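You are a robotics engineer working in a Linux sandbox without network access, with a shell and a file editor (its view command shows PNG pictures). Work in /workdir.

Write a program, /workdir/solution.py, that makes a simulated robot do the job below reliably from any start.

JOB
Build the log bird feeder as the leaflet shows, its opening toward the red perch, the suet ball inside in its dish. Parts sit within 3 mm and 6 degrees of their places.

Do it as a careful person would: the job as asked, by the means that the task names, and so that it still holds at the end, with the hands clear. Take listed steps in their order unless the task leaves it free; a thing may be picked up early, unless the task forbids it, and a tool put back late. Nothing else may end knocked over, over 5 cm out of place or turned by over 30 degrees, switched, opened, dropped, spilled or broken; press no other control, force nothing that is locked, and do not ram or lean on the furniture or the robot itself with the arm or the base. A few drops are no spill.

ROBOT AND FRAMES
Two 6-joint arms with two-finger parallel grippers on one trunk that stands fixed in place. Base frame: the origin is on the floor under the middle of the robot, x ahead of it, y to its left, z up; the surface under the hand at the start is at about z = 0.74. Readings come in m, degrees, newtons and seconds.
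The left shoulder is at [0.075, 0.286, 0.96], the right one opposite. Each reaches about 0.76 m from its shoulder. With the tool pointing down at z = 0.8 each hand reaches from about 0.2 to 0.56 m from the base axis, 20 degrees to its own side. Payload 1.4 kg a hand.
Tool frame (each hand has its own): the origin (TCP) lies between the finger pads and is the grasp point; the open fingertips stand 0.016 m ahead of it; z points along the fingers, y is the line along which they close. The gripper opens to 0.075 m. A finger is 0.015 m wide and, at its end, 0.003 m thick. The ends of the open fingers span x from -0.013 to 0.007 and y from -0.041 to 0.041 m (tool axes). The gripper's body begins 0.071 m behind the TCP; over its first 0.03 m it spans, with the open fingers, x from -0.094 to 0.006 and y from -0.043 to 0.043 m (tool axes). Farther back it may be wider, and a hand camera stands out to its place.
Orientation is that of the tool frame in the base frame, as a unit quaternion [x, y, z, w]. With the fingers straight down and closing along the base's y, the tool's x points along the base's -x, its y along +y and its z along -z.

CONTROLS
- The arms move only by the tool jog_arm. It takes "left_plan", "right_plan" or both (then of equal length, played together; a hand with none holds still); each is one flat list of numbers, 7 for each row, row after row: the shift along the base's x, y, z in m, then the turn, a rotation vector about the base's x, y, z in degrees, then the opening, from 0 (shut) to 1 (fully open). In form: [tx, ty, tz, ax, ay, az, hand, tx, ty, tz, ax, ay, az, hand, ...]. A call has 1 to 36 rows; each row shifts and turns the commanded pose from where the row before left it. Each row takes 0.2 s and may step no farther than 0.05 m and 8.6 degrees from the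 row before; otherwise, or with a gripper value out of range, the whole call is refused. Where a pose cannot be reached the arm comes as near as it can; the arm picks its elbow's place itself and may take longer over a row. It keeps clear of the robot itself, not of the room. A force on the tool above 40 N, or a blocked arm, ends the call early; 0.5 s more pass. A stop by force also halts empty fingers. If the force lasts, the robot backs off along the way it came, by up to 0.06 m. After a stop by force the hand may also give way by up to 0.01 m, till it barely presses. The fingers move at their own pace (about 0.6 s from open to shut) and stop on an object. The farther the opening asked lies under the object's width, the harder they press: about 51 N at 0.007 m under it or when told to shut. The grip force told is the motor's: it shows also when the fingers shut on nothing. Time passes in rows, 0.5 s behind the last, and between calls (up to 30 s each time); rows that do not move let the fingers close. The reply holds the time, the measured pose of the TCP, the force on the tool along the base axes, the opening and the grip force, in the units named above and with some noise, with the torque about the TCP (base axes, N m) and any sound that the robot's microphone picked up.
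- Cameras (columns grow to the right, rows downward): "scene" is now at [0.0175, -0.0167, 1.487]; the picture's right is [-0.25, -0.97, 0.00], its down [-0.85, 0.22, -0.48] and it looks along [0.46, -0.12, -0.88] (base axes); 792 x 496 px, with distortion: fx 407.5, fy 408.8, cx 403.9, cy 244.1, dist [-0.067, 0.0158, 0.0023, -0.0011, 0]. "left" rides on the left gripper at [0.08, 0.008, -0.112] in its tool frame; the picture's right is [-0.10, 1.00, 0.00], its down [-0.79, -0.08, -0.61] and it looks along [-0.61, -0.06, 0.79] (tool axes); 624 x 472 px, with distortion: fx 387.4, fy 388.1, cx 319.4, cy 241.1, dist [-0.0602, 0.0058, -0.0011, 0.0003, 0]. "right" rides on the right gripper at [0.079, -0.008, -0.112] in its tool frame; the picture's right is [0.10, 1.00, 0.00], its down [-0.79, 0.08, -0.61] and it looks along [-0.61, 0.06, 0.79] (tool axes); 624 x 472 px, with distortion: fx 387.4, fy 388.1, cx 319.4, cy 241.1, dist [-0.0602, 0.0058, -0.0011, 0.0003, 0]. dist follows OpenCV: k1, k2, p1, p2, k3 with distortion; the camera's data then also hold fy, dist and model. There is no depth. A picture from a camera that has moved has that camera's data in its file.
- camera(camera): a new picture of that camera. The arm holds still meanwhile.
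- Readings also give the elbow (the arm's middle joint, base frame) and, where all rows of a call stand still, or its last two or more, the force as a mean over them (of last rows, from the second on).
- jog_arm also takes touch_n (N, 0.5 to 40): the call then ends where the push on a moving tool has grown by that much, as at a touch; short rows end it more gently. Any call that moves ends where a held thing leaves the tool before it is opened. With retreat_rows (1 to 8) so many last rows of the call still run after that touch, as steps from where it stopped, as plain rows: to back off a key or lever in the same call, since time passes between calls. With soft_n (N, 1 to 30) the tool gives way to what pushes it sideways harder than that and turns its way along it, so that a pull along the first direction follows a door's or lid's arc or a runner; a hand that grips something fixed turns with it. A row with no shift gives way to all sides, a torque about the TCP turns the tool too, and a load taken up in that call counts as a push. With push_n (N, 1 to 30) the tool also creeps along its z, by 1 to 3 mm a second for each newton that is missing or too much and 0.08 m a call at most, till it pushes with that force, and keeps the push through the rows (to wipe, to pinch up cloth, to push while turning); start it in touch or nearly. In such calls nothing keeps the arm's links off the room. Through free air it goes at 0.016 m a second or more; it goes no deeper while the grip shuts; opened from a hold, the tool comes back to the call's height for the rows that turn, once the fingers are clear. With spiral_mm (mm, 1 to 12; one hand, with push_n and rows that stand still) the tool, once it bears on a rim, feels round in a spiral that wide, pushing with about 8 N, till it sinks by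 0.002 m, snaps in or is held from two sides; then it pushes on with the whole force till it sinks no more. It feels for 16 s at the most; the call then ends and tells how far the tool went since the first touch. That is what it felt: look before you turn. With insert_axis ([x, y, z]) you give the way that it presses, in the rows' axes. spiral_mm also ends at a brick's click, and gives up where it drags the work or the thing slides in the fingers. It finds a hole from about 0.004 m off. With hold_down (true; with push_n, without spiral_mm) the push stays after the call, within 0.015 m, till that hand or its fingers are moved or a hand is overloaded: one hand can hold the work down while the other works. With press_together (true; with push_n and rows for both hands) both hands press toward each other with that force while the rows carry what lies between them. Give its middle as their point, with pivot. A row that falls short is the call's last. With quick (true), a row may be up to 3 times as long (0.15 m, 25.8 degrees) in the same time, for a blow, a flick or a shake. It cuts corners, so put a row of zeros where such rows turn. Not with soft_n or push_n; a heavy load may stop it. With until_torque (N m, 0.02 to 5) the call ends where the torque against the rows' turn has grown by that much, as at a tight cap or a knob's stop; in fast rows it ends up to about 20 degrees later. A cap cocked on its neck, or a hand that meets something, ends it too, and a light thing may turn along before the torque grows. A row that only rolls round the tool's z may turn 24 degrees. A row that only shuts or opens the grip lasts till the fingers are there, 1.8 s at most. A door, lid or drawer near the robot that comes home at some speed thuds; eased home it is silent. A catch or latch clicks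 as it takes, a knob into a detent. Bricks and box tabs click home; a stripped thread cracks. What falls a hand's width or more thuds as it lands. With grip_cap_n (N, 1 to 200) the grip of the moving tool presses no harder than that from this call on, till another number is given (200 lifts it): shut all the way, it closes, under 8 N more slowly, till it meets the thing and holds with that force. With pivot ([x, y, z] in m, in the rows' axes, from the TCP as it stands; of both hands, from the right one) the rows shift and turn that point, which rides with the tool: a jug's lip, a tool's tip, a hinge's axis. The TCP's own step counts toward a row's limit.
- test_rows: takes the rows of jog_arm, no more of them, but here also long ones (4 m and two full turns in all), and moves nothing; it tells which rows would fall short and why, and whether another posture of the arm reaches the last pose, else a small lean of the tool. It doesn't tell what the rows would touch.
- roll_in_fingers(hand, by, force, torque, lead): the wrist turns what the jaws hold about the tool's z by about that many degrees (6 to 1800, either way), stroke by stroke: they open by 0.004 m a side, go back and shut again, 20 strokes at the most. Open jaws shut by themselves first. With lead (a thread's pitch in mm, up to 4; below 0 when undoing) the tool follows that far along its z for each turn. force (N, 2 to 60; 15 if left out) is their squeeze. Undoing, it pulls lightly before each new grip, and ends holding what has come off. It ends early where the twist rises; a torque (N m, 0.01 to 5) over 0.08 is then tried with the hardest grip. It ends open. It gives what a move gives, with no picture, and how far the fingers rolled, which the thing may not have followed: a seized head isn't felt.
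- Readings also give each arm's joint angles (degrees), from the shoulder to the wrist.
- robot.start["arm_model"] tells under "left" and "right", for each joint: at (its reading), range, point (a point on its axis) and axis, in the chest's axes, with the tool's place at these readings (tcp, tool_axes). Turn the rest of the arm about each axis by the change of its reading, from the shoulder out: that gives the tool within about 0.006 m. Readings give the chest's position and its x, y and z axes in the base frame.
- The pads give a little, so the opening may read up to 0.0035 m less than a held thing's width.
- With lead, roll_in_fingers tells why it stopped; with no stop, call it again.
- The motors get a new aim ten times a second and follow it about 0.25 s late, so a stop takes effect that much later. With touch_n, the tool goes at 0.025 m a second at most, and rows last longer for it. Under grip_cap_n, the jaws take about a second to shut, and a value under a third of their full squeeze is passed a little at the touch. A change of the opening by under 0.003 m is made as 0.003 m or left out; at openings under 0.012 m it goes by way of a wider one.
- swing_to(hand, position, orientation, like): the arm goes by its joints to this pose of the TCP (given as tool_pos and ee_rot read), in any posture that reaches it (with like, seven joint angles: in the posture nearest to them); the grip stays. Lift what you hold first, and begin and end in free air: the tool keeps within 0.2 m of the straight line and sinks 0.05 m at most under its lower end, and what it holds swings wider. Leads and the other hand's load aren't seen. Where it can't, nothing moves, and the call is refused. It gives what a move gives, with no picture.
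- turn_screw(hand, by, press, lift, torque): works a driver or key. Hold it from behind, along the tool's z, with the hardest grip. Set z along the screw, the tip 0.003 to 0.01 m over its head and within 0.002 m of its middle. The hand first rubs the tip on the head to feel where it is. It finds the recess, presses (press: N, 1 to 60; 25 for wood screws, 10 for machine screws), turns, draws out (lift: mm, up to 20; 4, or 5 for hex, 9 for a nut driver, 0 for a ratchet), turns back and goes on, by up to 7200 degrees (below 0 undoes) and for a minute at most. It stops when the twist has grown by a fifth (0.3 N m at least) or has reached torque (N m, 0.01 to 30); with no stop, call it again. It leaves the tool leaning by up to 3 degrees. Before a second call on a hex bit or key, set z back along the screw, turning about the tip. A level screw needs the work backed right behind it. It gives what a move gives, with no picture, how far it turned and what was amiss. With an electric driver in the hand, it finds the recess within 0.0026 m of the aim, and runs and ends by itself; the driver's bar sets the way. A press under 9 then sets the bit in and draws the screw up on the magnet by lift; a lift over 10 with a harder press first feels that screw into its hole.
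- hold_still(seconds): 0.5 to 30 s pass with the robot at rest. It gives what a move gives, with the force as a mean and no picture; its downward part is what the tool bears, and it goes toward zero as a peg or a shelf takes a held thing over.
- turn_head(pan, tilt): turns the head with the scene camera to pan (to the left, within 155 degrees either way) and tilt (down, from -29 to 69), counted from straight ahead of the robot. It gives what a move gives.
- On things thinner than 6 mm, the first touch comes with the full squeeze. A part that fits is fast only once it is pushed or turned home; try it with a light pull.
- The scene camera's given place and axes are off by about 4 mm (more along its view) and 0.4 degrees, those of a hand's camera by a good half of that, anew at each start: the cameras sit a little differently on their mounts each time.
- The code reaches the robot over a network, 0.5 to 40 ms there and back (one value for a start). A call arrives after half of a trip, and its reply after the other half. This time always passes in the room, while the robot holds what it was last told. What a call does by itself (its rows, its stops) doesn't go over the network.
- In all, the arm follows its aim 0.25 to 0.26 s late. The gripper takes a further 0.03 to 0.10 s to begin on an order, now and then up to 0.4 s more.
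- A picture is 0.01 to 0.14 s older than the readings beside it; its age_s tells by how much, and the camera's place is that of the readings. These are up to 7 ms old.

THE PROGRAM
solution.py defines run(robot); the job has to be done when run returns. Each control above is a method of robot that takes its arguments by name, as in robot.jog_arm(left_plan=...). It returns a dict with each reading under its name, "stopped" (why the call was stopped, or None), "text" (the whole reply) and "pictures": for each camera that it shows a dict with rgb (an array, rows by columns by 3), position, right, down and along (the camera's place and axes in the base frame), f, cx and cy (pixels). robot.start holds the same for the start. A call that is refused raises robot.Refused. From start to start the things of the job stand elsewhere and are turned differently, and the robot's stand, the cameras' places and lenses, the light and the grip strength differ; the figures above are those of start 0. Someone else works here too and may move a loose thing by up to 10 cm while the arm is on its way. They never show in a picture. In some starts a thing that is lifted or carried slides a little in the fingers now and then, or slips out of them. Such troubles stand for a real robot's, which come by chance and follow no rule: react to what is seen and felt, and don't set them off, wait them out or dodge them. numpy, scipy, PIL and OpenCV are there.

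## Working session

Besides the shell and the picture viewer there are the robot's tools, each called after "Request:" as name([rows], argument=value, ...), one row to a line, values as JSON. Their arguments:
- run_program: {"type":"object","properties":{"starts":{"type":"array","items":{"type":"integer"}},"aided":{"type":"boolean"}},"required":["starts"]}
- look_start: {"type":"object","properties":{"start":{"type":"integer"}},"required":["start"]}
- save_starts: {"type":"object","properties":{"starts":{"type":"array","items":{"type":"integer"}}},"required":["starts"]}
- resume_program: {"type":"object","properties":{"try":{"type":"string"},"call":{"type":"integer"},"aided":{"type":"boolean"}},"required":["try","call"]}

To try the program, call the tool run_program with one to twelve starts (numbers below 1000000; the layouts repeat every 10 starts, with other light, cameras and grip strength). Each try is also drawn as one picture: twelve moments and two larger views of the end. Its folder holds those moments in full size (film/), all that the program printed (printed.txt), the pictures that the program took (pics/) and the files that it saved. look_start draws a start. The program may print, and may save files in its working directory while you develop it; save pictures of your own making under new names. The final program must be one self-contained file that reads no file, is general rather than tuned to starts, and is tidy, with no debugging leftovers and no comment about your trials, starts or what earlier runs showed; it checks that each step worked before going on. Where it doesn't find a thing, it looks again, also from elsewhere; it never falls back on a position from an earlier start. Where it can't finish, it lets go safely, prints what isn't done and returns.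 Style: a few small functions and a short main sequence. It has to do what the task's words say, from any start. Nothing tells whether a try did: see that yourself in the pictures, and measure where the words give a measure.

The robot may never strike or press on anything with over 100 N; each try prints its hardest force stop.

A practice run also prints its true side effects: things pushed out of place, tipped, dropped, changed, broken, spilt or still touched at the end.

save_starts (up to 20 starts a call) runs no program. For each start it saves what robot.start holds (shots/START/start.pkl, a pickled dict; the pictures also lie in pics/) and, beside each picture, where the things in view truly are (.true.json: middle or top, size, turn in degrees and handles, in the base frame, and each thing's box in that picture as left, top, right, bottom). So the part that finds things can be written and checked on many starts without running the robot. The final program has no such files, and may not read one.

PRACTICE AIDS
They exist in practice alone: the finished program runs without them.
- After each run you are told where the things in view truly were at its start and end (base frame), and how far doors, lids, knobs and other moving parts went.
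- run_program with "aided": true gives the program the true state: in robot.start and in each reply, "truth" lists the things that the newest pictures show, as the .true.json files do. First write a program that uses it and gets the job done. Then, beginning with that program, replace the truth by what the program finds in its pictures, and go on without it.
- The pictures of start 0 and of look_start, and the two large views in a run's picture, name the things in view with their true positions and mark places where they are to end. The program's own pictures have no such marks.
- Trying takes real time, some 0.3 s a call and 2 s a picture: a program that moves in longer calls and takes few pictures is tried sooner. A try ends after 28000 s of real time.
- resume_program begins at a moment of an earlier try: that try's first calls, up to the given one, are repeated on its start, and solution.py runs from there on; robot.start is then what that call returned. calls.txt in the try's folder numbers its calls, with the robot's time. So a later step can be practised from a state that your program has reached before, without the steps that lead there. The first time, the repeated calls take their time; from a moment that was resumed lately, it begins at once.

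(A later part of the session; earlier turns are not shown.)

```bash
cd /workdir; cat src/g_plan.py
```

```text
# ---------------------------------------------------------------- ways to hold the parts

Holds = namedtuple("Holds", "tools width cost")
PAD = np.array(box((-5, 1, 7), [0], (2, 8, 14))) * MM
ACROSS = {"x": turn("z", 90), "y": np.eye(4), "z": turn("x", 90)}

# The axis along which the fingers close, the width there, and the box in which they may pinch (mm).
FACES = {
    "cross": [("y", 18, (-70, 0, 7), (70, 0, 25)), ("z", 32, (-28, -5, 16), (28, 5, 16))],
    "long": [("y", 18, (-90, 0, 7), (90, 0, 25)), ("z", 32, (-48, -5, 16), (48, 5, 16))],
    "stub": [("y", 18, (-25, 0, 7), (25, 0, 25)), ("x", 50, (0, -10, 3), (0, 10, 29)),
             ("z", 32, (16, -5, 16), (21, 5, 16)), ("z", 32, (-21, -5, 16), (-16, 5, 16))],
    "gable": [("y", 18, (-70, 0, 12), (70, 0, 34)), ("z", 49, (-1, -5, 24.5), (1, 5, 24.5))],
    "ridge": [("y", 14, (-105, 0, 12), (105, 0, 24)), ("z", 30, (-50, -5, 15), (50, 5, 15))],
    "roof": [("y", 12, (-95, -13, 16), (95, -13, 21)), ("z", 6, (78, -42, 3), (100, 42, 3)),
             ("z", 6, (-100, -42, 3), (-78, 42, 3))],
    "turret": [("y", 28, (-8, 0, 24), (8, 0, 38))],
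    "dish": [("y", 53, (-3, 0, 16), (3, 0, 20)), ("y", 53, (-3, 0, 2), (3, 0, 6))],
    "ball": [("y", 40, (-1, 0, 21), (1, 0, 22))],
}


def symmetries(kind):
    count = {"roof": 1, "turret": 4, "dish": 24, "ball": 24}.get(kind, 2)
    turns = turn("z", np.arange(count) * 360 / count)
    flipped = turns @ shift(z=0.032) @ turn("x", 180)
    return np.vstack([turns, flipped]) if kind in ("cross", "long", "stub") else turns


def hold_cost(kind, tools, width):
    """Good holds are central, cover the pads, and leave the part in the camera's view and clear of the hand."""
    shape = SHAPES[kind]
    inside = shape.gaps(apply(tools, PAD).reshape(-1, 3)).min(1).reshape(len(tools), -1) < 0
    cover = np.ones(len(tools)) if kind in ("turret", "dish") else inside.mean(1)
    x, y, z = np.moveaxis(apply(inverse(tools), shape.points[::1 + len(shape.points) // 300]) / MM, -1, 0)
    under_finger = (z < 18) & (x < 12) & (x > -12 + 0.85 * (z - 16))
    struck = (z < -50) | (under_finger & (np.abs(y) > width / MM / 2 + 1.5))
    unseen = (x - 80 > -0.14 * (z + 112)).any(1)
    lever = length((tools @ PINCH)[:, :3, 3] - shape.middle)
    return np.where(struck.any(1) | (cover < 0.3), np.inf, 4 * (1 - cover) ** 2 + (lever / 0.06) ** 2 + 0.6 * unseen)


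@functools.cache
def holds_of(kind, count=2500):
    dice, found = np.random.default_rng(0), []
    for axis, width, low, high in FACES[kind]:
        tools = (dice.choice(symmetries(kind), count) @ shift(*dice.uniform(low, high, (count, 3)).T * MM) @ ACROSS[axis]
                 @ turn("y", dice.uniform(0, 360, count)) @ turn("z", dice.choice([0, 180], count)) @ inverse(PINCH))
        found.append((tools, np.full(count, width * MM), hold_cost(kind, tools, width * MM)))
    holds = Holds(*map(np.concatenate, zip(*found)))
    return cheapest(holds, holds.cost, len(holds.cost))


def cheapest(options, cost, count):
    """The possible options at a new cost; of too many, the cheaper ones and some others."""
    order = np.argsort(cost)[:np.isfinite(cost).sum()]
    if len(order) > count:
        order = order[np.unique((np.linspace(0, 0.85, count) ** 3 * (len(order) - count)).astype(int) + np.arange(count))]
    return type(options)(*(field[order] for field in options._replace(cost=cost)))


# ---------------------------------------------------------------- room to move

def thinned(points, spacing):
    kept, room = [], np.full(len(points), np.inf)
    while room.max() > spacing:
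        kept.append(points[room.argmax()])
        room = np.minimum(room, length(points - kept[-1]))
    return np.array(kept)


FINGER_POINTS = np.vstack([SHAPES["finger"].corners, thinned(SHAPES["finger"].points[SHAPES["finger"].points[:, 2] > -0.03], 0.005),
                           thinned(SHAPES["finger"].points, 0.016)])
PALM_POINTS = thinned(np.vstack([SHAPES["palm"].corners, SHAPES["palm"].points]), 0.016)


def hand_points(opening):
    finger = FINGER_POINTS + np.multiply.outer(opening / 2, [0, 1, 0])[..., None, :]
    return np.concatenate([finger, finger * [1, -1, 1], np.broadcast_to(PALM_POINTS, (*np.shape(opening), *PALM_POINTS.shape))], -2)


class Ground:
    """Height maps of the table and what stands on it, grown by three margins."""
    CELL, CORNER, SIZE, MARGINS = 0.002, np.array([-0.4, -1.1]), np.array([750, 1100]), (0.002, 0.006, 0.014)

    def __init__(self, table, bodies):
        x, y = np.ogrid[:self.SIZE[0], :self.SIZE[1]]
        x, y = x * self.CELL + self.CORNER[0], y * self.CELL + self.CORNER[1]
        (near, right), (far, left) = table.min(0), table.max(0)
        over_table = (x > max(near, 0.16)) & (x < far) & (y > right - 0.03) & (y < left + 0.03)
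        height = np.where(over_table, 0, np.where(np.hypot(x - 0.06, np.abs(y) - 0.3) < 0.47, 0.9, 2)).astype(np.float32)
        for body in bodies:
            low, patch = self.patch(body.kind, body.world.tobytes())
            window = height[low[0]:low[0] + patch.shape[0], low[1]:low[1] + patch.shape[1]]
            np.maximum(window, patch, out=window)
        self.maps = []
        for margin in self.MARGINS:
            brush = cv2.getStructuringElement(cv2.MORPH_ELLIPSE, (2 * round(margin / self.CELL) + 1,) * 2)
            self.maps.append(np.maximum(cv2.dilate(height, brush) + margin * 0.7, TABLE_Z + 0.002 + margin / 4))

    @classmethod
    def cells(cls, points):
        return np.clip((points[..., :2] - cls.CORNER) / cls.CELL + 0.5, 0, cls.SIZE - 1).astype(int)

    @classmethod
    @functools.lru_cache(100)
    def patch(cls, kind, placing):
        T, shape = np.frombuffer(placing).reshape(4, 4), SHAPES[kind]
        cells = cls.cells(apply(T, shape.corners))
        low, high = cells.min(0), cells.max(0) + 1
        grid = np.moveaxis(np.mgrid[low[0]:high[0], low[1]:high[1]], 0, -1) * cls.CELL + cls.CORNER - T[:2, 3]
        rays = np.c_[grid.reshape(-1, 2) / 50, np.full(grid.size // 2, -1)]
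        distance = shape.cast(50 * T[2, :3], rays @ T[:3, :3])[0]
        return low, (T[2, 3] + 50 - distance).reshape(grid.shape[:2])

    def depths(self, points):
        """For each margin, how deep the deepest of each set of points lies in the ground."""
        cells = self.cells(points) @ [self.SIZE[1], 1]
        return np.array([(height.take(cells) - points[..., 2]).max(-1) for height in self.maps])

    def crowding(self, points):
        tight, close, near = self.depths(points)
        return np.where(tight > 0.002, np.inf, np.maximum(tight, 0) / 0.0004 + 1.5 * np.clip(close / 0.006, 0, 1) + 0.4 * np.clip(near / 0.006, 0, 1))


def strain(arm, tools):
    """Grows as the arm nears full stretch or a joint's end."""
    q = arm.true_angles(tools)
    bent = np.minimum(q[..., 2], q[..., 2] - arm.errors[1, 2] + 2 * DEG) / DEG
    room = np.minimum(q - arm.errors[1] - JOINT_LOW, JOINT_HIGH - q + arm.errors[1]) / DEG
    room[..., 2] = np.where(bent < 90, 90, room[..., 2])
    cost = (np.maximum(48 - bent, 0) / 20) ** 2 + ((np.maximum(12 - room, 0) / 8) ** 2).sum(-1)
    return np.where((bent > 20) & (room > 1).all(-1), cost, np.inf)


def effort(arm, tools, opening, ground, rise=0.035):
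    """The cost of coming down into these tool poses."""
    cost = strain(arm, tools)
    for chunk in np.array_split(np.argwhere(np.isfinite(cost)), 1 + np.isfinite(cost).sum() // 2000):
        at = tuple(chunk.T)
        cost[at] = np.maximum(cost[at], strain(arm, shift(z=rise) @ tools[at])) + 1 + tools[at][:, 2, 2]
        cost[at] += ground.crowding(apply(tools[at], hand_points(np.broadcast_to(opening, cost.shape)[at])))
    return cost


def way_to(arm, goal, ground):
    """A short chain of postures that takes the arm, and what it holds, over everything to the goal."""
    points = hand_points(max(arm.grip, arm.opening))[::2]
    if arm.held:
        points = np.vstack([points, apply(arm.held_pose(), arm.held.shape.spots[:60])])

    def raised(q):
        high = np.r_[q[0], np.array([5, 88, 55, 0]) * DEG, q[5]]
        return np.array([q + share * (high - q) - [0, lift * DEG, 0, 0, 0, 0] for share, lift in (
            (0, 0), (0.15, 0), (0.3, 0), (0.6, 0), (1, 0), (0, 4), (0, 9), (0, 18), (0.25, 9), (0.5, 14))])

    def cost(a, b):
        _, wrist, tool = arm.links_at(np.linspace(a, b, 16 + int(np.abs(b - a).max() * 10)))
        tight, _, near = ground.depths(np.concatenate([apply(tool, points), apply(wrist, SHAPES["wrist"].corners)], -2))
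        span = length((b - a) * [1, 1, 0.7, 0.5, 0.4, 0.3])
        return span * (1 + (3000 * np.maximum(tight, 0) + 200 * np.maximum(near + 0.015, 0)).mean(0))

    ups, downs = raised(arm.aim), raised(goal)
    total = cost(arm.aim, ups)[:, None] + cost(ups[:, None], downs) + cost(downs, goal)
    i, j = np.unravel_index(total.argmin(), total.shape)
    return [ups[i]] * bool(i) + [downs[j]] * bool(j) + [goal]


# ---------------------------------------------------------------- planning a part's journey

Picks = namedtuple("Picks", "tools width cost approach opening")
Leg = namedtuple("Leg", "cost action arm hold target taker_hold", defaults=[None] * 5)
RELEASE_GAP, RELEASE_HEIGHT = 0.009, 0.002
EASY = 4


def picks_of(part, arm, ground, skews=4):
    """The holds that an arm can take on a lying part, also with the fingers askew where it is far away."""
    holds, dice = holds_of(part.kind), np.random.default_rng(0)
    placed = part.world @ holds.tools
    index = np.repeat(np.flatnonzero((placed[:, 2, 2] < -0.35) & (np.abs(placed[:, 2, 1]) < 0.6)), skews + 2)
    lean, twist = dice.uniform(-1, 1, (2, len(index))) * [[35], [50]] * (np.arange(len(index)) % (skews + 2) > 1)
    lean, twist = lean * dice.random(len(index)) ** 2, twist * dice.random(len(index)) ** 0.5 * (part.kind != "dish")
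    pinches = placed[index] @ PINCH
    level = unit(np.cross(pinches[:, :3, 1], [0, 0, 1])) * lean[:, None] * DEG
    pinches[:, :3, :3] = turn("z", twist)[:, :3, :3] @ Rotation.from_rotvec(level).as_matrix() @ pinches[:, :3, :3]
    gap = dice.uniform(8, 26, len(index)) + np.hypot(lean, twist) * dice.uniform(0.3, 1, len(index))
    opening, tools = np.minimum(holds.width[index] + gap * MM, FULL_OPENING), pinches @ inverse(PINCH)
    cost = holds.cost[index] + effort(arm, tools, opening, ground) + 3 * (lean != 0) + (lean / 10) ** 2 + (twist / 15) ** 2
    to_end = (part.shape.high[0] - np.abs((holds.tools[index] @ PINCH)[:, 0, 3])) / MM
    cost += (np.maximum(0.5 * np.abs(twist) - to_end, 0) / 3) ** 2
    return cheapest(Picks(holds.tools[index], holds.width[index], cost, inverse(part.world) @ tools, opening), cost, 300)


def seat_costs(kind, seat, arm, holds, ground):
    """For each hold the least cost of setting the part in its seat, and the part's pose for that."""
    leans = np.array([0, -2.5, 2.5, -5, 5, -8, 8] if kind in ("long", "ridge") else [0])
    seat = seat @ shift(z=0.007 if kind == "ball" else RELEASE_HEIGHT)
    poses = (seat @ shift(z=0.007) @ turn("x", leans)[:, None] @ shift(z=-0.007) @ symmetries(kind)).reshape(-1, 4, 4)
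    cost = 1.5 * effort(arm, poses[:, None] @ holds.tools, holds.width + RELEASE_GAP, ground, 0.025)
    cost += np.repeat(np.abs(leans) / 2.5, len(symmetries(kind)))[:, None]
    cost += 2 * (1 + (poses[:, None] @ holds.tools @ arm.camera.local)[..., 2, 2]) ** 2
    return cost.min(0), poses[cost.argmin(0)]


def free_places(kind, ground, count=120):
    """Upright poses for a part on bare table within easy reach, with a cost for being hemmed in."""
    dice, shape = np.random.default_rng(0), SHAPES[kind]
    x, y = dice.uniform(0.24, 0.52, 3000), np.clip(dice.normal(0, dice.choice([0.06, 0.3], 3000)), -0.55, 0.55)
    places = on_table(x, y, dice.uniform(0, 360, len(x)))
    rims = [apply(places, shape.spots * [1, 1, 0] + shape.spot_normals * [room, room, 0] + [0, 0, 0.01]) for room in (0.004, 0.025)]
    touching, hemmed = (ground.depths(rim)[2] > 0 for rim in rims)
    return places[~touching][:count], 0.5 * hemmed[~touching][:count]


def meeting_costs(arm, holds, meetings, ground):
    tools = meetings[:, None] @ holds.tools
    own_side = SIDE[arm.side] * apply(tools, [-WRIST_TO_TCP])[..., 0, 1]
    return effort(arm, tools, holds.width, ground, 0) + (np.maximum(0.12 - own_side, 0) / 0.04) ** 2


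def clash_costs(first, second):
    """Grows as two hands on one part, or on their ways to it, come close to each other."""
    points = hand_points(np.minimum(second.width + 0.025, FULL_OPENING))[:, ::2]
    points = np.concatenate([points - [0, 0, back] for back in (0, 0.03, 0.06)], 1)
    gaps = []
    for tool, width in zip(first.tools, first.width):
        seen = apply(inverse(tool) @ second.tools, points).reshape(-1, 3)
        beside = np.c_[seen[:, 0], np.maximum(np.abs(seen[:, 1]) - width / 2 - 0.008, 0.002), seen[:, 2]]
        gap = np.minimum(SHAPES["palm"].gaps(seen).min(1) - 0.008, SHAPES["finger"].gaps(beside).min(1))
        gaps.append(gap.reshape(len(points), -1).min(1))
    return np.where(np.greater(gaps, 0.005), (0.012 / np.maximum(gaps, 0.005)) ** 2, np.inf)


class Journey:
    """Chooses the next leg for a part: into its seat, onto a handier place on the table, or to the other hand."""

    def __init__(self, kind, seat, arms, ground):
        self.kind, self.seat, self.arms, self.ground = kind, seat, arms, ground

    def places(self):
        return free_places(self.kind, self.ground)

    @functools.cache
    def last_holds(self, arm):
        """The holds with which an arm can seat the part; without a seat, the good ones."""
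        holds = holds_of(self.kind)
        holds = cheapest(holds, holds.cost, 24000 // len(symmetries(self.kind)))
        if self.seat is None:
            return cheapest(holds, np.where(holds.tools[:, 2, 2] < -0.8, holds.cost, np.inf), 40)
        return cheapest(holds, holds.cost + seat_costs(self.kind, self.seat, arm, holds, self.ground)[0], 40)

    def table_costs(self, arm, holds):
        """The cost of each place (and each way up, for logs) with each hold."""
        places, crowding = self.places
        ways = symmetries(self.kind)[::1 + len(symmetries(self.kind)) // 6]
        cost = effort(arm, places[:, None, None] @ ways[:, None] @ holds.tools, holds.width + 0.016, self.ground)
        return cost.min(1) + crowding[:, None] + holds.cost, places[:, None] @ ways[cost.argmin(1)]

    def to_seat(self, arm, holds):
        if self.seat is None:
            return Leg(np.inf)
        cost, poses = seat_costs(self.kind, self.seat, arm, holds, self.ground)
        i = (cost + holds.cost).argmin()
        return Leg(cost[i] + holds.cost[i], "seat", arm, one_of(holds, i), poses[i])

    def onward_costs(self):
        return np.hstack([self.table_costs(arm, self.last_holds(arm))[0] for arm in self.arms]).min(1, initial=25)

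    def to_table(self, arm, holds):
        holds = cheapest(holds, holds.cost, 30)
        cost, poses = self.table_costs(arm, holds)
        cost += 2 + self.onward_costs[:, None]
        place, i = np.unravel_index(cost.argmin(), cost.shape)
        return Leg(cost[place, i], "table", arm, one_of(holds, i), poses[place, i])

    def to_other_hand(self, arm, holds):
        taker, dice = next(other for other in self.arms if other is not arm), np.random.default_rng(0)
        holds, wanted = cheapest(holds, holds.cost, 30), self.last_holds(taker)
        if not len(wanted.cost):
            wanted = Journey(self.kind, None, self.arms, self.ground).last_holds(taker)
            wanted = wanted._replace(cost=wanted.cost + 4 + self.onward_costs.min())
        meetings = shift(dice.uniform(0.34, 0.5, 500), 0, dice.uniform(0.9, 1.04, 500))
        meetings[:, :3, :3] = Rotation.random(500, 0).as_matrix()
        meetings = meetings @ pose(-SHAPES[self.kind].middle)
        cost = ((meeting_costs(arm, holds, meetings, self.ground) + holds.cost)[:, :, None] + clash_costs(holds, wanted)
                + (meeting_costs(taker, wanted, meetings, self.ground) + wanted.cost)[:, None] + 6)
        meeting, i, j = np.unravel_index(cost.argmin(), cost.shape)
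        return Leg(cost[meeting, i, j], "hand", arm, one_of(holds, i), meetings[meeting], one_of(wanted, j))

    def last_resort(self, arm):
        """A pose in which a part in an awkward hold can be let go on the table, whichever way up it comes."""
        tools = (self.places[0][:, None] @ turn("y", range(-60, 61, 20)) @ DOWN).reshape(-1, 4, 4)
        points = np.vstack([apply(arm.held_pose(), arm.held.shape.corners), hand_points(arm.opening) + [0, 0, 0.004]])
        tools = shift(z=TABLE_Z + 0.002 - apply(tools, points)[..., 2].min(1)) @ tools
        poses = tools @ arm.held_pose()
        return poses[(effort(arm, tools, arm.opening + 0.016, self.ground) - 20 * poses[:, 2, 2] + 300 * poses[:, 2, 3]).argmin()]

    def next_leg(self, options):
        """The best leg from any of these (arm, holds)."""
        best = Leg(np.inf)
        for plan, good_enough in ((self.to_seat, 5), (self.to_table, 14), (self.to_other_hand, 0)):
            legs = [plan(arm, holds) for arm, holds in options if len(holds.cost)]
            best = min([best, *legs], key=lambda leg: leg.cost)
            if best.cost < good_enough:
                break
        return best


def one_of(options, index):
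    return type(options)(*(field[index] for field in options))


def in_house(x, y, z, yaw=0):
    return shift(x * MM, y * MM, z * MM) @ turn("z", yaw)


FRONT_ROOF = in_house(0, -35.75, 140.1) @ turn("x", ROOF_PITCH) @ shift(y=-0.015)

# The leaflet's steps: each part, its seat on the base (the perch is at -y) and how deep it engages (mm).
Step = namedtuple("Step", "number kind seat depth")
STEPS = [Step(number, kind, seat, depth * MM) for number, (kind, seat, depth) in enumerate([
    ("dish", in_house(0, 0, 22), 7), ("ball", in_house(0, 0, 26), 20),
    ("cross", in_house(-65, 0, 33, 90), 14), ("cross", in_house(65, 0, 33, 90), 14),
    ("long", in_house(0, 45, 51), 14), ("stub", in_house(-65, -45, 51), 14), ("stub", in_house(65, -45, 51), 14),
    ("cross", in_house(-65, 0, 69, 90), 14), ("cross", in_house(65, 0, 69, 90), 14),
    ("long", in_house(0, 45, 87), 14), ("long", in_house(0, -45, 87), 14),
    ("gable", in_house(-65, 0, 105, 90), 14), ("gable", in_house(65, 0, 105, 90), 14),
    ("ridge", in_house(0, 0, 138), 16),
    ("roof", turn("z", 180) @ FRONT_ROOF, 12), ("roof", FRONT_ROOF, 12),
    ("turret", in_house(0, 0, 168), 14),
])]
```

```bash
cd /workdir; cat src/b_shapes.py src/c_colour.py
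```

```text
# ---------------------------------------------------------------- shapes

CLOTH, PALE, OAK, DARK, SHINGLE, RED, GREEN, SLATE, METAL, OTHER = range(10)


class Shape:
    """A union of convex pieces (material, corners in mm, edge radius in mm), with points along its edges.

    Hollow edges get a radius below zero."""

    def __init__(self, pieces):
        hulls = [ConvexHull(np.array(corners, float) * MM) for _, corners, _ in pieces]
        planes = [np.unique(h.equations.round(6), axis=0) for h in hulls]
        self.planes = np.vstack(planes)
        self.first_plane = np.cumsum([0] + [len(p) for p in planes[:-1]])
        self.materials = np.array([p[0] for p in pieces])
        corners = np.vstack([h.points for h in hulls])
        self.low, self.high = corners.min(0), corners.max(0)
        self.middle = (self.low + self.high) / 2
        rows = np.vstack([self.edge_rows(h, p[0], p[2] * MM) for h, p in zip(hulls, pieces)])
        self.points, self.along, self.face_a, self.face_b = (rows[:, i:i + 3] for i in (0, 3, 6, 9))
        self.spacing, self.radius, self.material, self.fellows = rows[:, 12], rows[:, 13], rows[:, 14].astype(int), rows[:, 15]
        self.corners = corners[ConvexHull(corners).vertices]
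        self.sprinkle(hulls)

    def sprinkle(self, hulls, count=150):
        """Spreads spots evenly over the surface."""
        dice = np.random.default_rng(0)
        triangles = np.vstack([h.points[h.simplices] for h in hulls])
        normals = np.vstack([h.equations[:, :3] for h in hulls])
        materials = np.repeat(self.materials, [len(h.simplices) for h in hulls])
        areas = length(np.cross(triangles[:, 1] - triangles[:, 0], triangles[:, 2] - triangles[:, 0])) / 2
        faces = dice.choice(len(areas), 2000, p=areas / areas.sum())
        points = (dice.dirichlet(np.ones(3), len(faces))[..., None] * triangles[faces]).sum(1)
        room = 1.0 * (self.gaps(points + normals[faces] * 0.2 * MM).min(1) > 0)
        self.spot_area, chosen = areas.sum() * room.mean() / count, []
        for _ in range(count):
            chosen.append(room.argmax())
            room = np.minimum(room, length(points - points[chosen[-1]]))
        self.spots, self.spot_normals, self.spot_materials = points[chosen], normals[faces[chosen]], materials[faces[chosen]]

    def edge_rows(self, hull, material, radius):
        rows = []
        for face, neighbours in enumerate(hull.neighbors):
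            for k, other in enumerate(neighbours):
                a, b = hull.equations[[face, other], :3]
                if other < face or a @ b > 0.9999:
                    continue
                p, q = hull.points[np.delete(hull.simplices[face], k)]
                size = length(q - p)
                count = max(1, round(size / (2.5 * MM if size < 0.035 else 4 * MM)))
                rows += [np.r_[p + (q - p) * (i + 0.5) / count, (q - p) / size, a, b, size / count, radius, material, count]
                         for i in range(count)]
        rows = np.array(rows)
        beside = unit(rows[:, 6:9] - rows[:, 9:12]) * 0.2 * MM
        same = self.materials == material
        beyond = (rows[:, 6:9] + rows[:, 9:12]) * 0.2 * MM
        on_a, on_b, on_both = (self.gaps(rows[:, :3] + step)[:, same].min(1) < 0 for step in (beside, -beside, beyond))
        hollow = on_both & (on_a != on_b) & (radius > MM)
        rows[on_a, 6:9] *= -1
        rows[on_b, 9:12] *= -1
        rows[hollow, 13] = -0.1 * MM
        return rows[hollow | ~(on_a | on_b)]

    def gaps(self, points):
        """How far each point lies outside each piece."""
        return np.maximum.reduceat(points @ self.planes[:, :3].T + self.planes[:, 3], self.first_plane, axis=1)

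    def cast(self, origin, rays):
        """Distance and material of the first hit of each ray."""
        distance, material = np.full(len(rays), np.inf), np.zeros(len(rays), int)
        a, b = (self.low - origin) / (rays + 1e-12), (self.high - origin) / (rays + 1e-12)
        near = np.flatnonzero(np.minimum(a, b).max(1) < np.maximum(a, b).min(1))
        if len(near):
            slope = (rays[near] @ self.planes[:, :3].T).astype(np.float32) + 1e-12
            reach = -(self.planes[:, :3] @ origin + self.planes[:, 3]).astype(np.float32) / slope
            enter = np.maximum.reduceat(np.where(slope < 0, reach, 0), self.first_plane, axis=1)
            leave = np.minimum.reduceat(np.where(slope > 0, reach, np.inf), self.first_plane, axis=1)
            enter[(enter >= leave) | (enter == 0)] = np.inf
            distance[near], material[near] = enter.min(1), self.materials[enter.argmin(1)]
        return distance, material


def box(xs, ys, zs):
    return list(itertools.product(xs, ys, zs))


def both(size, middle=0):
    return middle - size / 2, middle + size / 2


def circle(radius, z, x=0, y=0, sides=16):
    return [(x + radius * math.cos(a), y + radius * math.sin(a), z) for a in np.arange(sides) * math.tau / sides]


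def tube(material, inner, outer, zs, sides=24):
    rings = np.array([circle(r, z, sides=sides) for r in (inner, outer) for z in zs])
    return [(material, np.vstack([rings[:, i - 1], rings[:, i]]), 0.5) for i in range(sides)]


def moved(pieces, T):
    return [(material, apply(T, corners), radius) for material, corners, radius in pieces]


def notched(material, size, notches, width=18, height=32, above=7, below=7):
    cuts = [-size / 2, *(x for n in notches for x in both(19.6, n)), size / 2]
    return ([(material, box(cuts[i:i + 2], both(width), (0, height)), 1.7) for i in range(0, len(cuts), 2)]
            + [(material, box(both(19.6, n), both(width), (below, height - above)), 1.7) for n in notches])


def gable_pieces():
    cuts = (7.8, 35.2, 54.8, 70)
    half = [(PALE, [(x, y, z) for x in cuts[i:i + 2] for y in both(18) for z in (7 * (i == 1), 53 - x / 2)], 1.3)
            for i in range(3)]
    peg = circle(3.45, 0, sides=12) + circle(3.45, 9.7, sides=12) + circle(2, 11.7, sides=12)
    half += moved([(DARK, peg, 0)], shift(35.75, 0, 35.1) @ turn("y", ROOF_PITCH))
    return half + moved(half, turn("z", 180)) + [(PALE, box(both(15.6), both(18), (0, 40)), 1.3)]


def roof_pieces():
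    holes = [(METAL, circle(4.3, 5, x, 15) + circle(4.3, 6.05, x, 15), 0) for x in (-65, 65)]
    return [(SHINGLE, box(both(210), both(84.4), (0, 6)), 0.6), (OAK, box(both(190), both(12, -13), (6, 20)), 1.3), *holes]


def turret_pieces():
    posts = [(RED, box(both(4, x), both(4, y), (20, 42)), 0) for x in both(20) for y in both(20)]
    waist = box(both(11), both(11), [51])
    return [(RED, box(both(24), both(24), (0, 20)), 0.6), (RED, box(both(28), both(28), (42, 43)) + waist, 0),
            (RED, waist + [(0, 0, 66)], 0), (OAK, circle(7, 26, sides=8) + circle(3, 38, sides=8), 0), *posts]


def base_pieces():
    sill = notched(OAK, 180, (-65, 65), height=25, below=0)
    bar = moved([(RED, circle(3, -35, sides=10) + circle(3, 35, sides=10), 0)], shift(0, -75, 42.1) @ turn("y", 90))
    legs = [(RED, circle(3, 22, x, -75, 10) + circle(3, 38, x, -75, 10), 0) for x in (-40, 40)]
    return ([(SLATE, box(both(220), both(170), (0, 22)), 3)] + tube(OAK, 28.9, 33.2, (22, 28)) + bar + legs
            + moved(sill, shift(0, 45, 22)) + moved(sill, shift(0, -45, 22)))


def finger_pieces():
    cuts = [box((x, 8), ys, [z]) for z, x, ys in
            ((16, -6.3, (0.45, 1.8)), (-13.6, -32, (1.35, 7.1)), (-50.2, -57.4, (2.5, 22.3)), (-63, -72, (2.9, 25)))]
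    return [(METAL, a + b, 0) for a, b in zip(cuts, cuts[1:])]


def palm_pieces():
    camera = moved([(METAL, box(both(22), both(38), (-24, -4)), 0)], shift(80, 0, -112) @ turn("y", -37.6))
    return [(METAL, box((-94, 8), both(90), (-101, -61)), 0), (METAL, circle(31, -100, -44, sides=8) + circle(31, -195, -44, sides=8), 0),
            (METAL, box((-20, 85), both(10), (-131, -123)), 0), *camera]


ROOF_PITCH = math.atan(0.5) / DEG
SHAPES = {kind: Shape(pieces) for kind, pieces in {
    "cross": notched(PALE, 140, (-45, 45)),
    "long": notched(OAK, 180, (-65, 65)),
    "stub": notched(OAK, 50, (0,)),
    "gable": gable_pieces(),
    "ridge": notched(DARK, 210, (-65, 65), 14, 30, above=0) + [(DARK, box(both(7.8), both(7.8), (30, 44)), 1.2)],
    "roof": roof_pieces(),
    "turret": turret_pieces(),
    "dish": [(GREEN, circle(26.2, 0, sides=32) + circle(24, 20, sides=32), 0)],
    "ball": [(PALE, [c for a in np.arange(-84, 90, 14) * DEG
                     for c in circle(20.5 * math.cos(a), 20 + 20.5 * math.sin(a), sides=20)], 0)],
    "base": base_pieces(),
    "leaflet": moved([(PALE, box(both(420), (0, 3), (0, 297)), 0)], turn("x", -30)),
    "finger": finger_pieces(),
    "palm": palm_pieces(),
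    "wrist": [(METAL, box((-35, 100), both(66), (-108, 35)), 0)],
    "forearm": [(METAL, box((-35, 0), both(90), (-35, 80)) + box([270], both(70), (25, 95)), 0)],
}.items()}
# ---------------------------------------------------------------- colours

# Brightness, red against green and green against blue, as logarithms and relative to the cloth:
# material, weight, mean, standard deviations, correlations.
COLOURS = [
    (CLOTH, 3, (-0.1, 0, 0), (0.45, 0.05, 0.06), (0, 0, 0)),
    (PALE, 1, (0.4, 0.24, 0.06), (0.4, 0.05, 0.1), (0, -0.5, 0)),
    (OAK, 1, (-0.15, 0.48, 0.32), (0.45, 0.07, 0.13), (0, 0, 0.4)),
    (DARK, 1, (-0.85, 0.63, 0.22), (0.45, 0.09, 0.13), (-0.3, -0.3, 0.5)),
    (SHINGLE, 1, (-0.15, 0.37, 0.04), (0.35, 0.05, 0.08), (0, 0, 0.3)),
    (RED, 1, (-0.5, 1.1, 0.03), (0.4, 0.18, 0.12), (0, 0, 0)),
    (GREEN, 1, (-0.6, -0.36, 0.2), (0.5, 0.1, 0.1), (0, 0, 0)),
    (SLATE, 1, (-0.3, 0.17, -0.17), (0.4, 0.05, 0.07), (0, 0, 0.5)),
    (METAL, 1, (-0.9, 0.17, -0.1), (0.45, 0.09, 0.11), (0, 0, 0.4)),
    (OTHER, 1, (0, 0.2, 0), (1, 0.4, 0.4), (0, 0, 0)),
]


def colour_features(rgb):
    features = np.log(rgb + 6) @ np.array([[1 / 3, 1, 0], [1 / 3, -1, 1], [1 / 3, 0, -1]], np.float32)
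    some = features[::4, ::4].reshape(-1, 3)
    cloth = some[(np.abs(some[:, 2] - some[:, 1] - 0.37) < 0.15) & (some[:, 1] < 0)]
    return features - (np.median(cloth, 0) if len(cloth) > 200 else np.float32([4.6, -0.13, 0.21]))


def material_chances(rgb):
    features = colour_features(rgb)
    chances = np.full((OTHER + 1, *rgb.shape[:2]), 1e-9, np.float32)
    for material, weight, mean, deviation, (ab, ac, bc) in COLOURS:
        root = np.linalg.cholesky(np.array([[1, ab, ac], [ab, 1, bc], [ac, bc, 1]]) * np.outer(deviation, deviation))
        whiten = np.linalg.inv(root)
        squares = cv2.transform(cv2.transform(features, np.c_[whiten, -whiten @ mean]) ** 2, np.ones((1, 3)))
        chances[material] += np.float32(weight / np.linalg.det(root)) / np.square(np.square(1 + squares / 5))
    chances[PALE] += chances[SLATE] * 9 * (rgb[..., 0] > 235)
    return (chances / chances.sum(0)).transpose(1, 2, 0)
```

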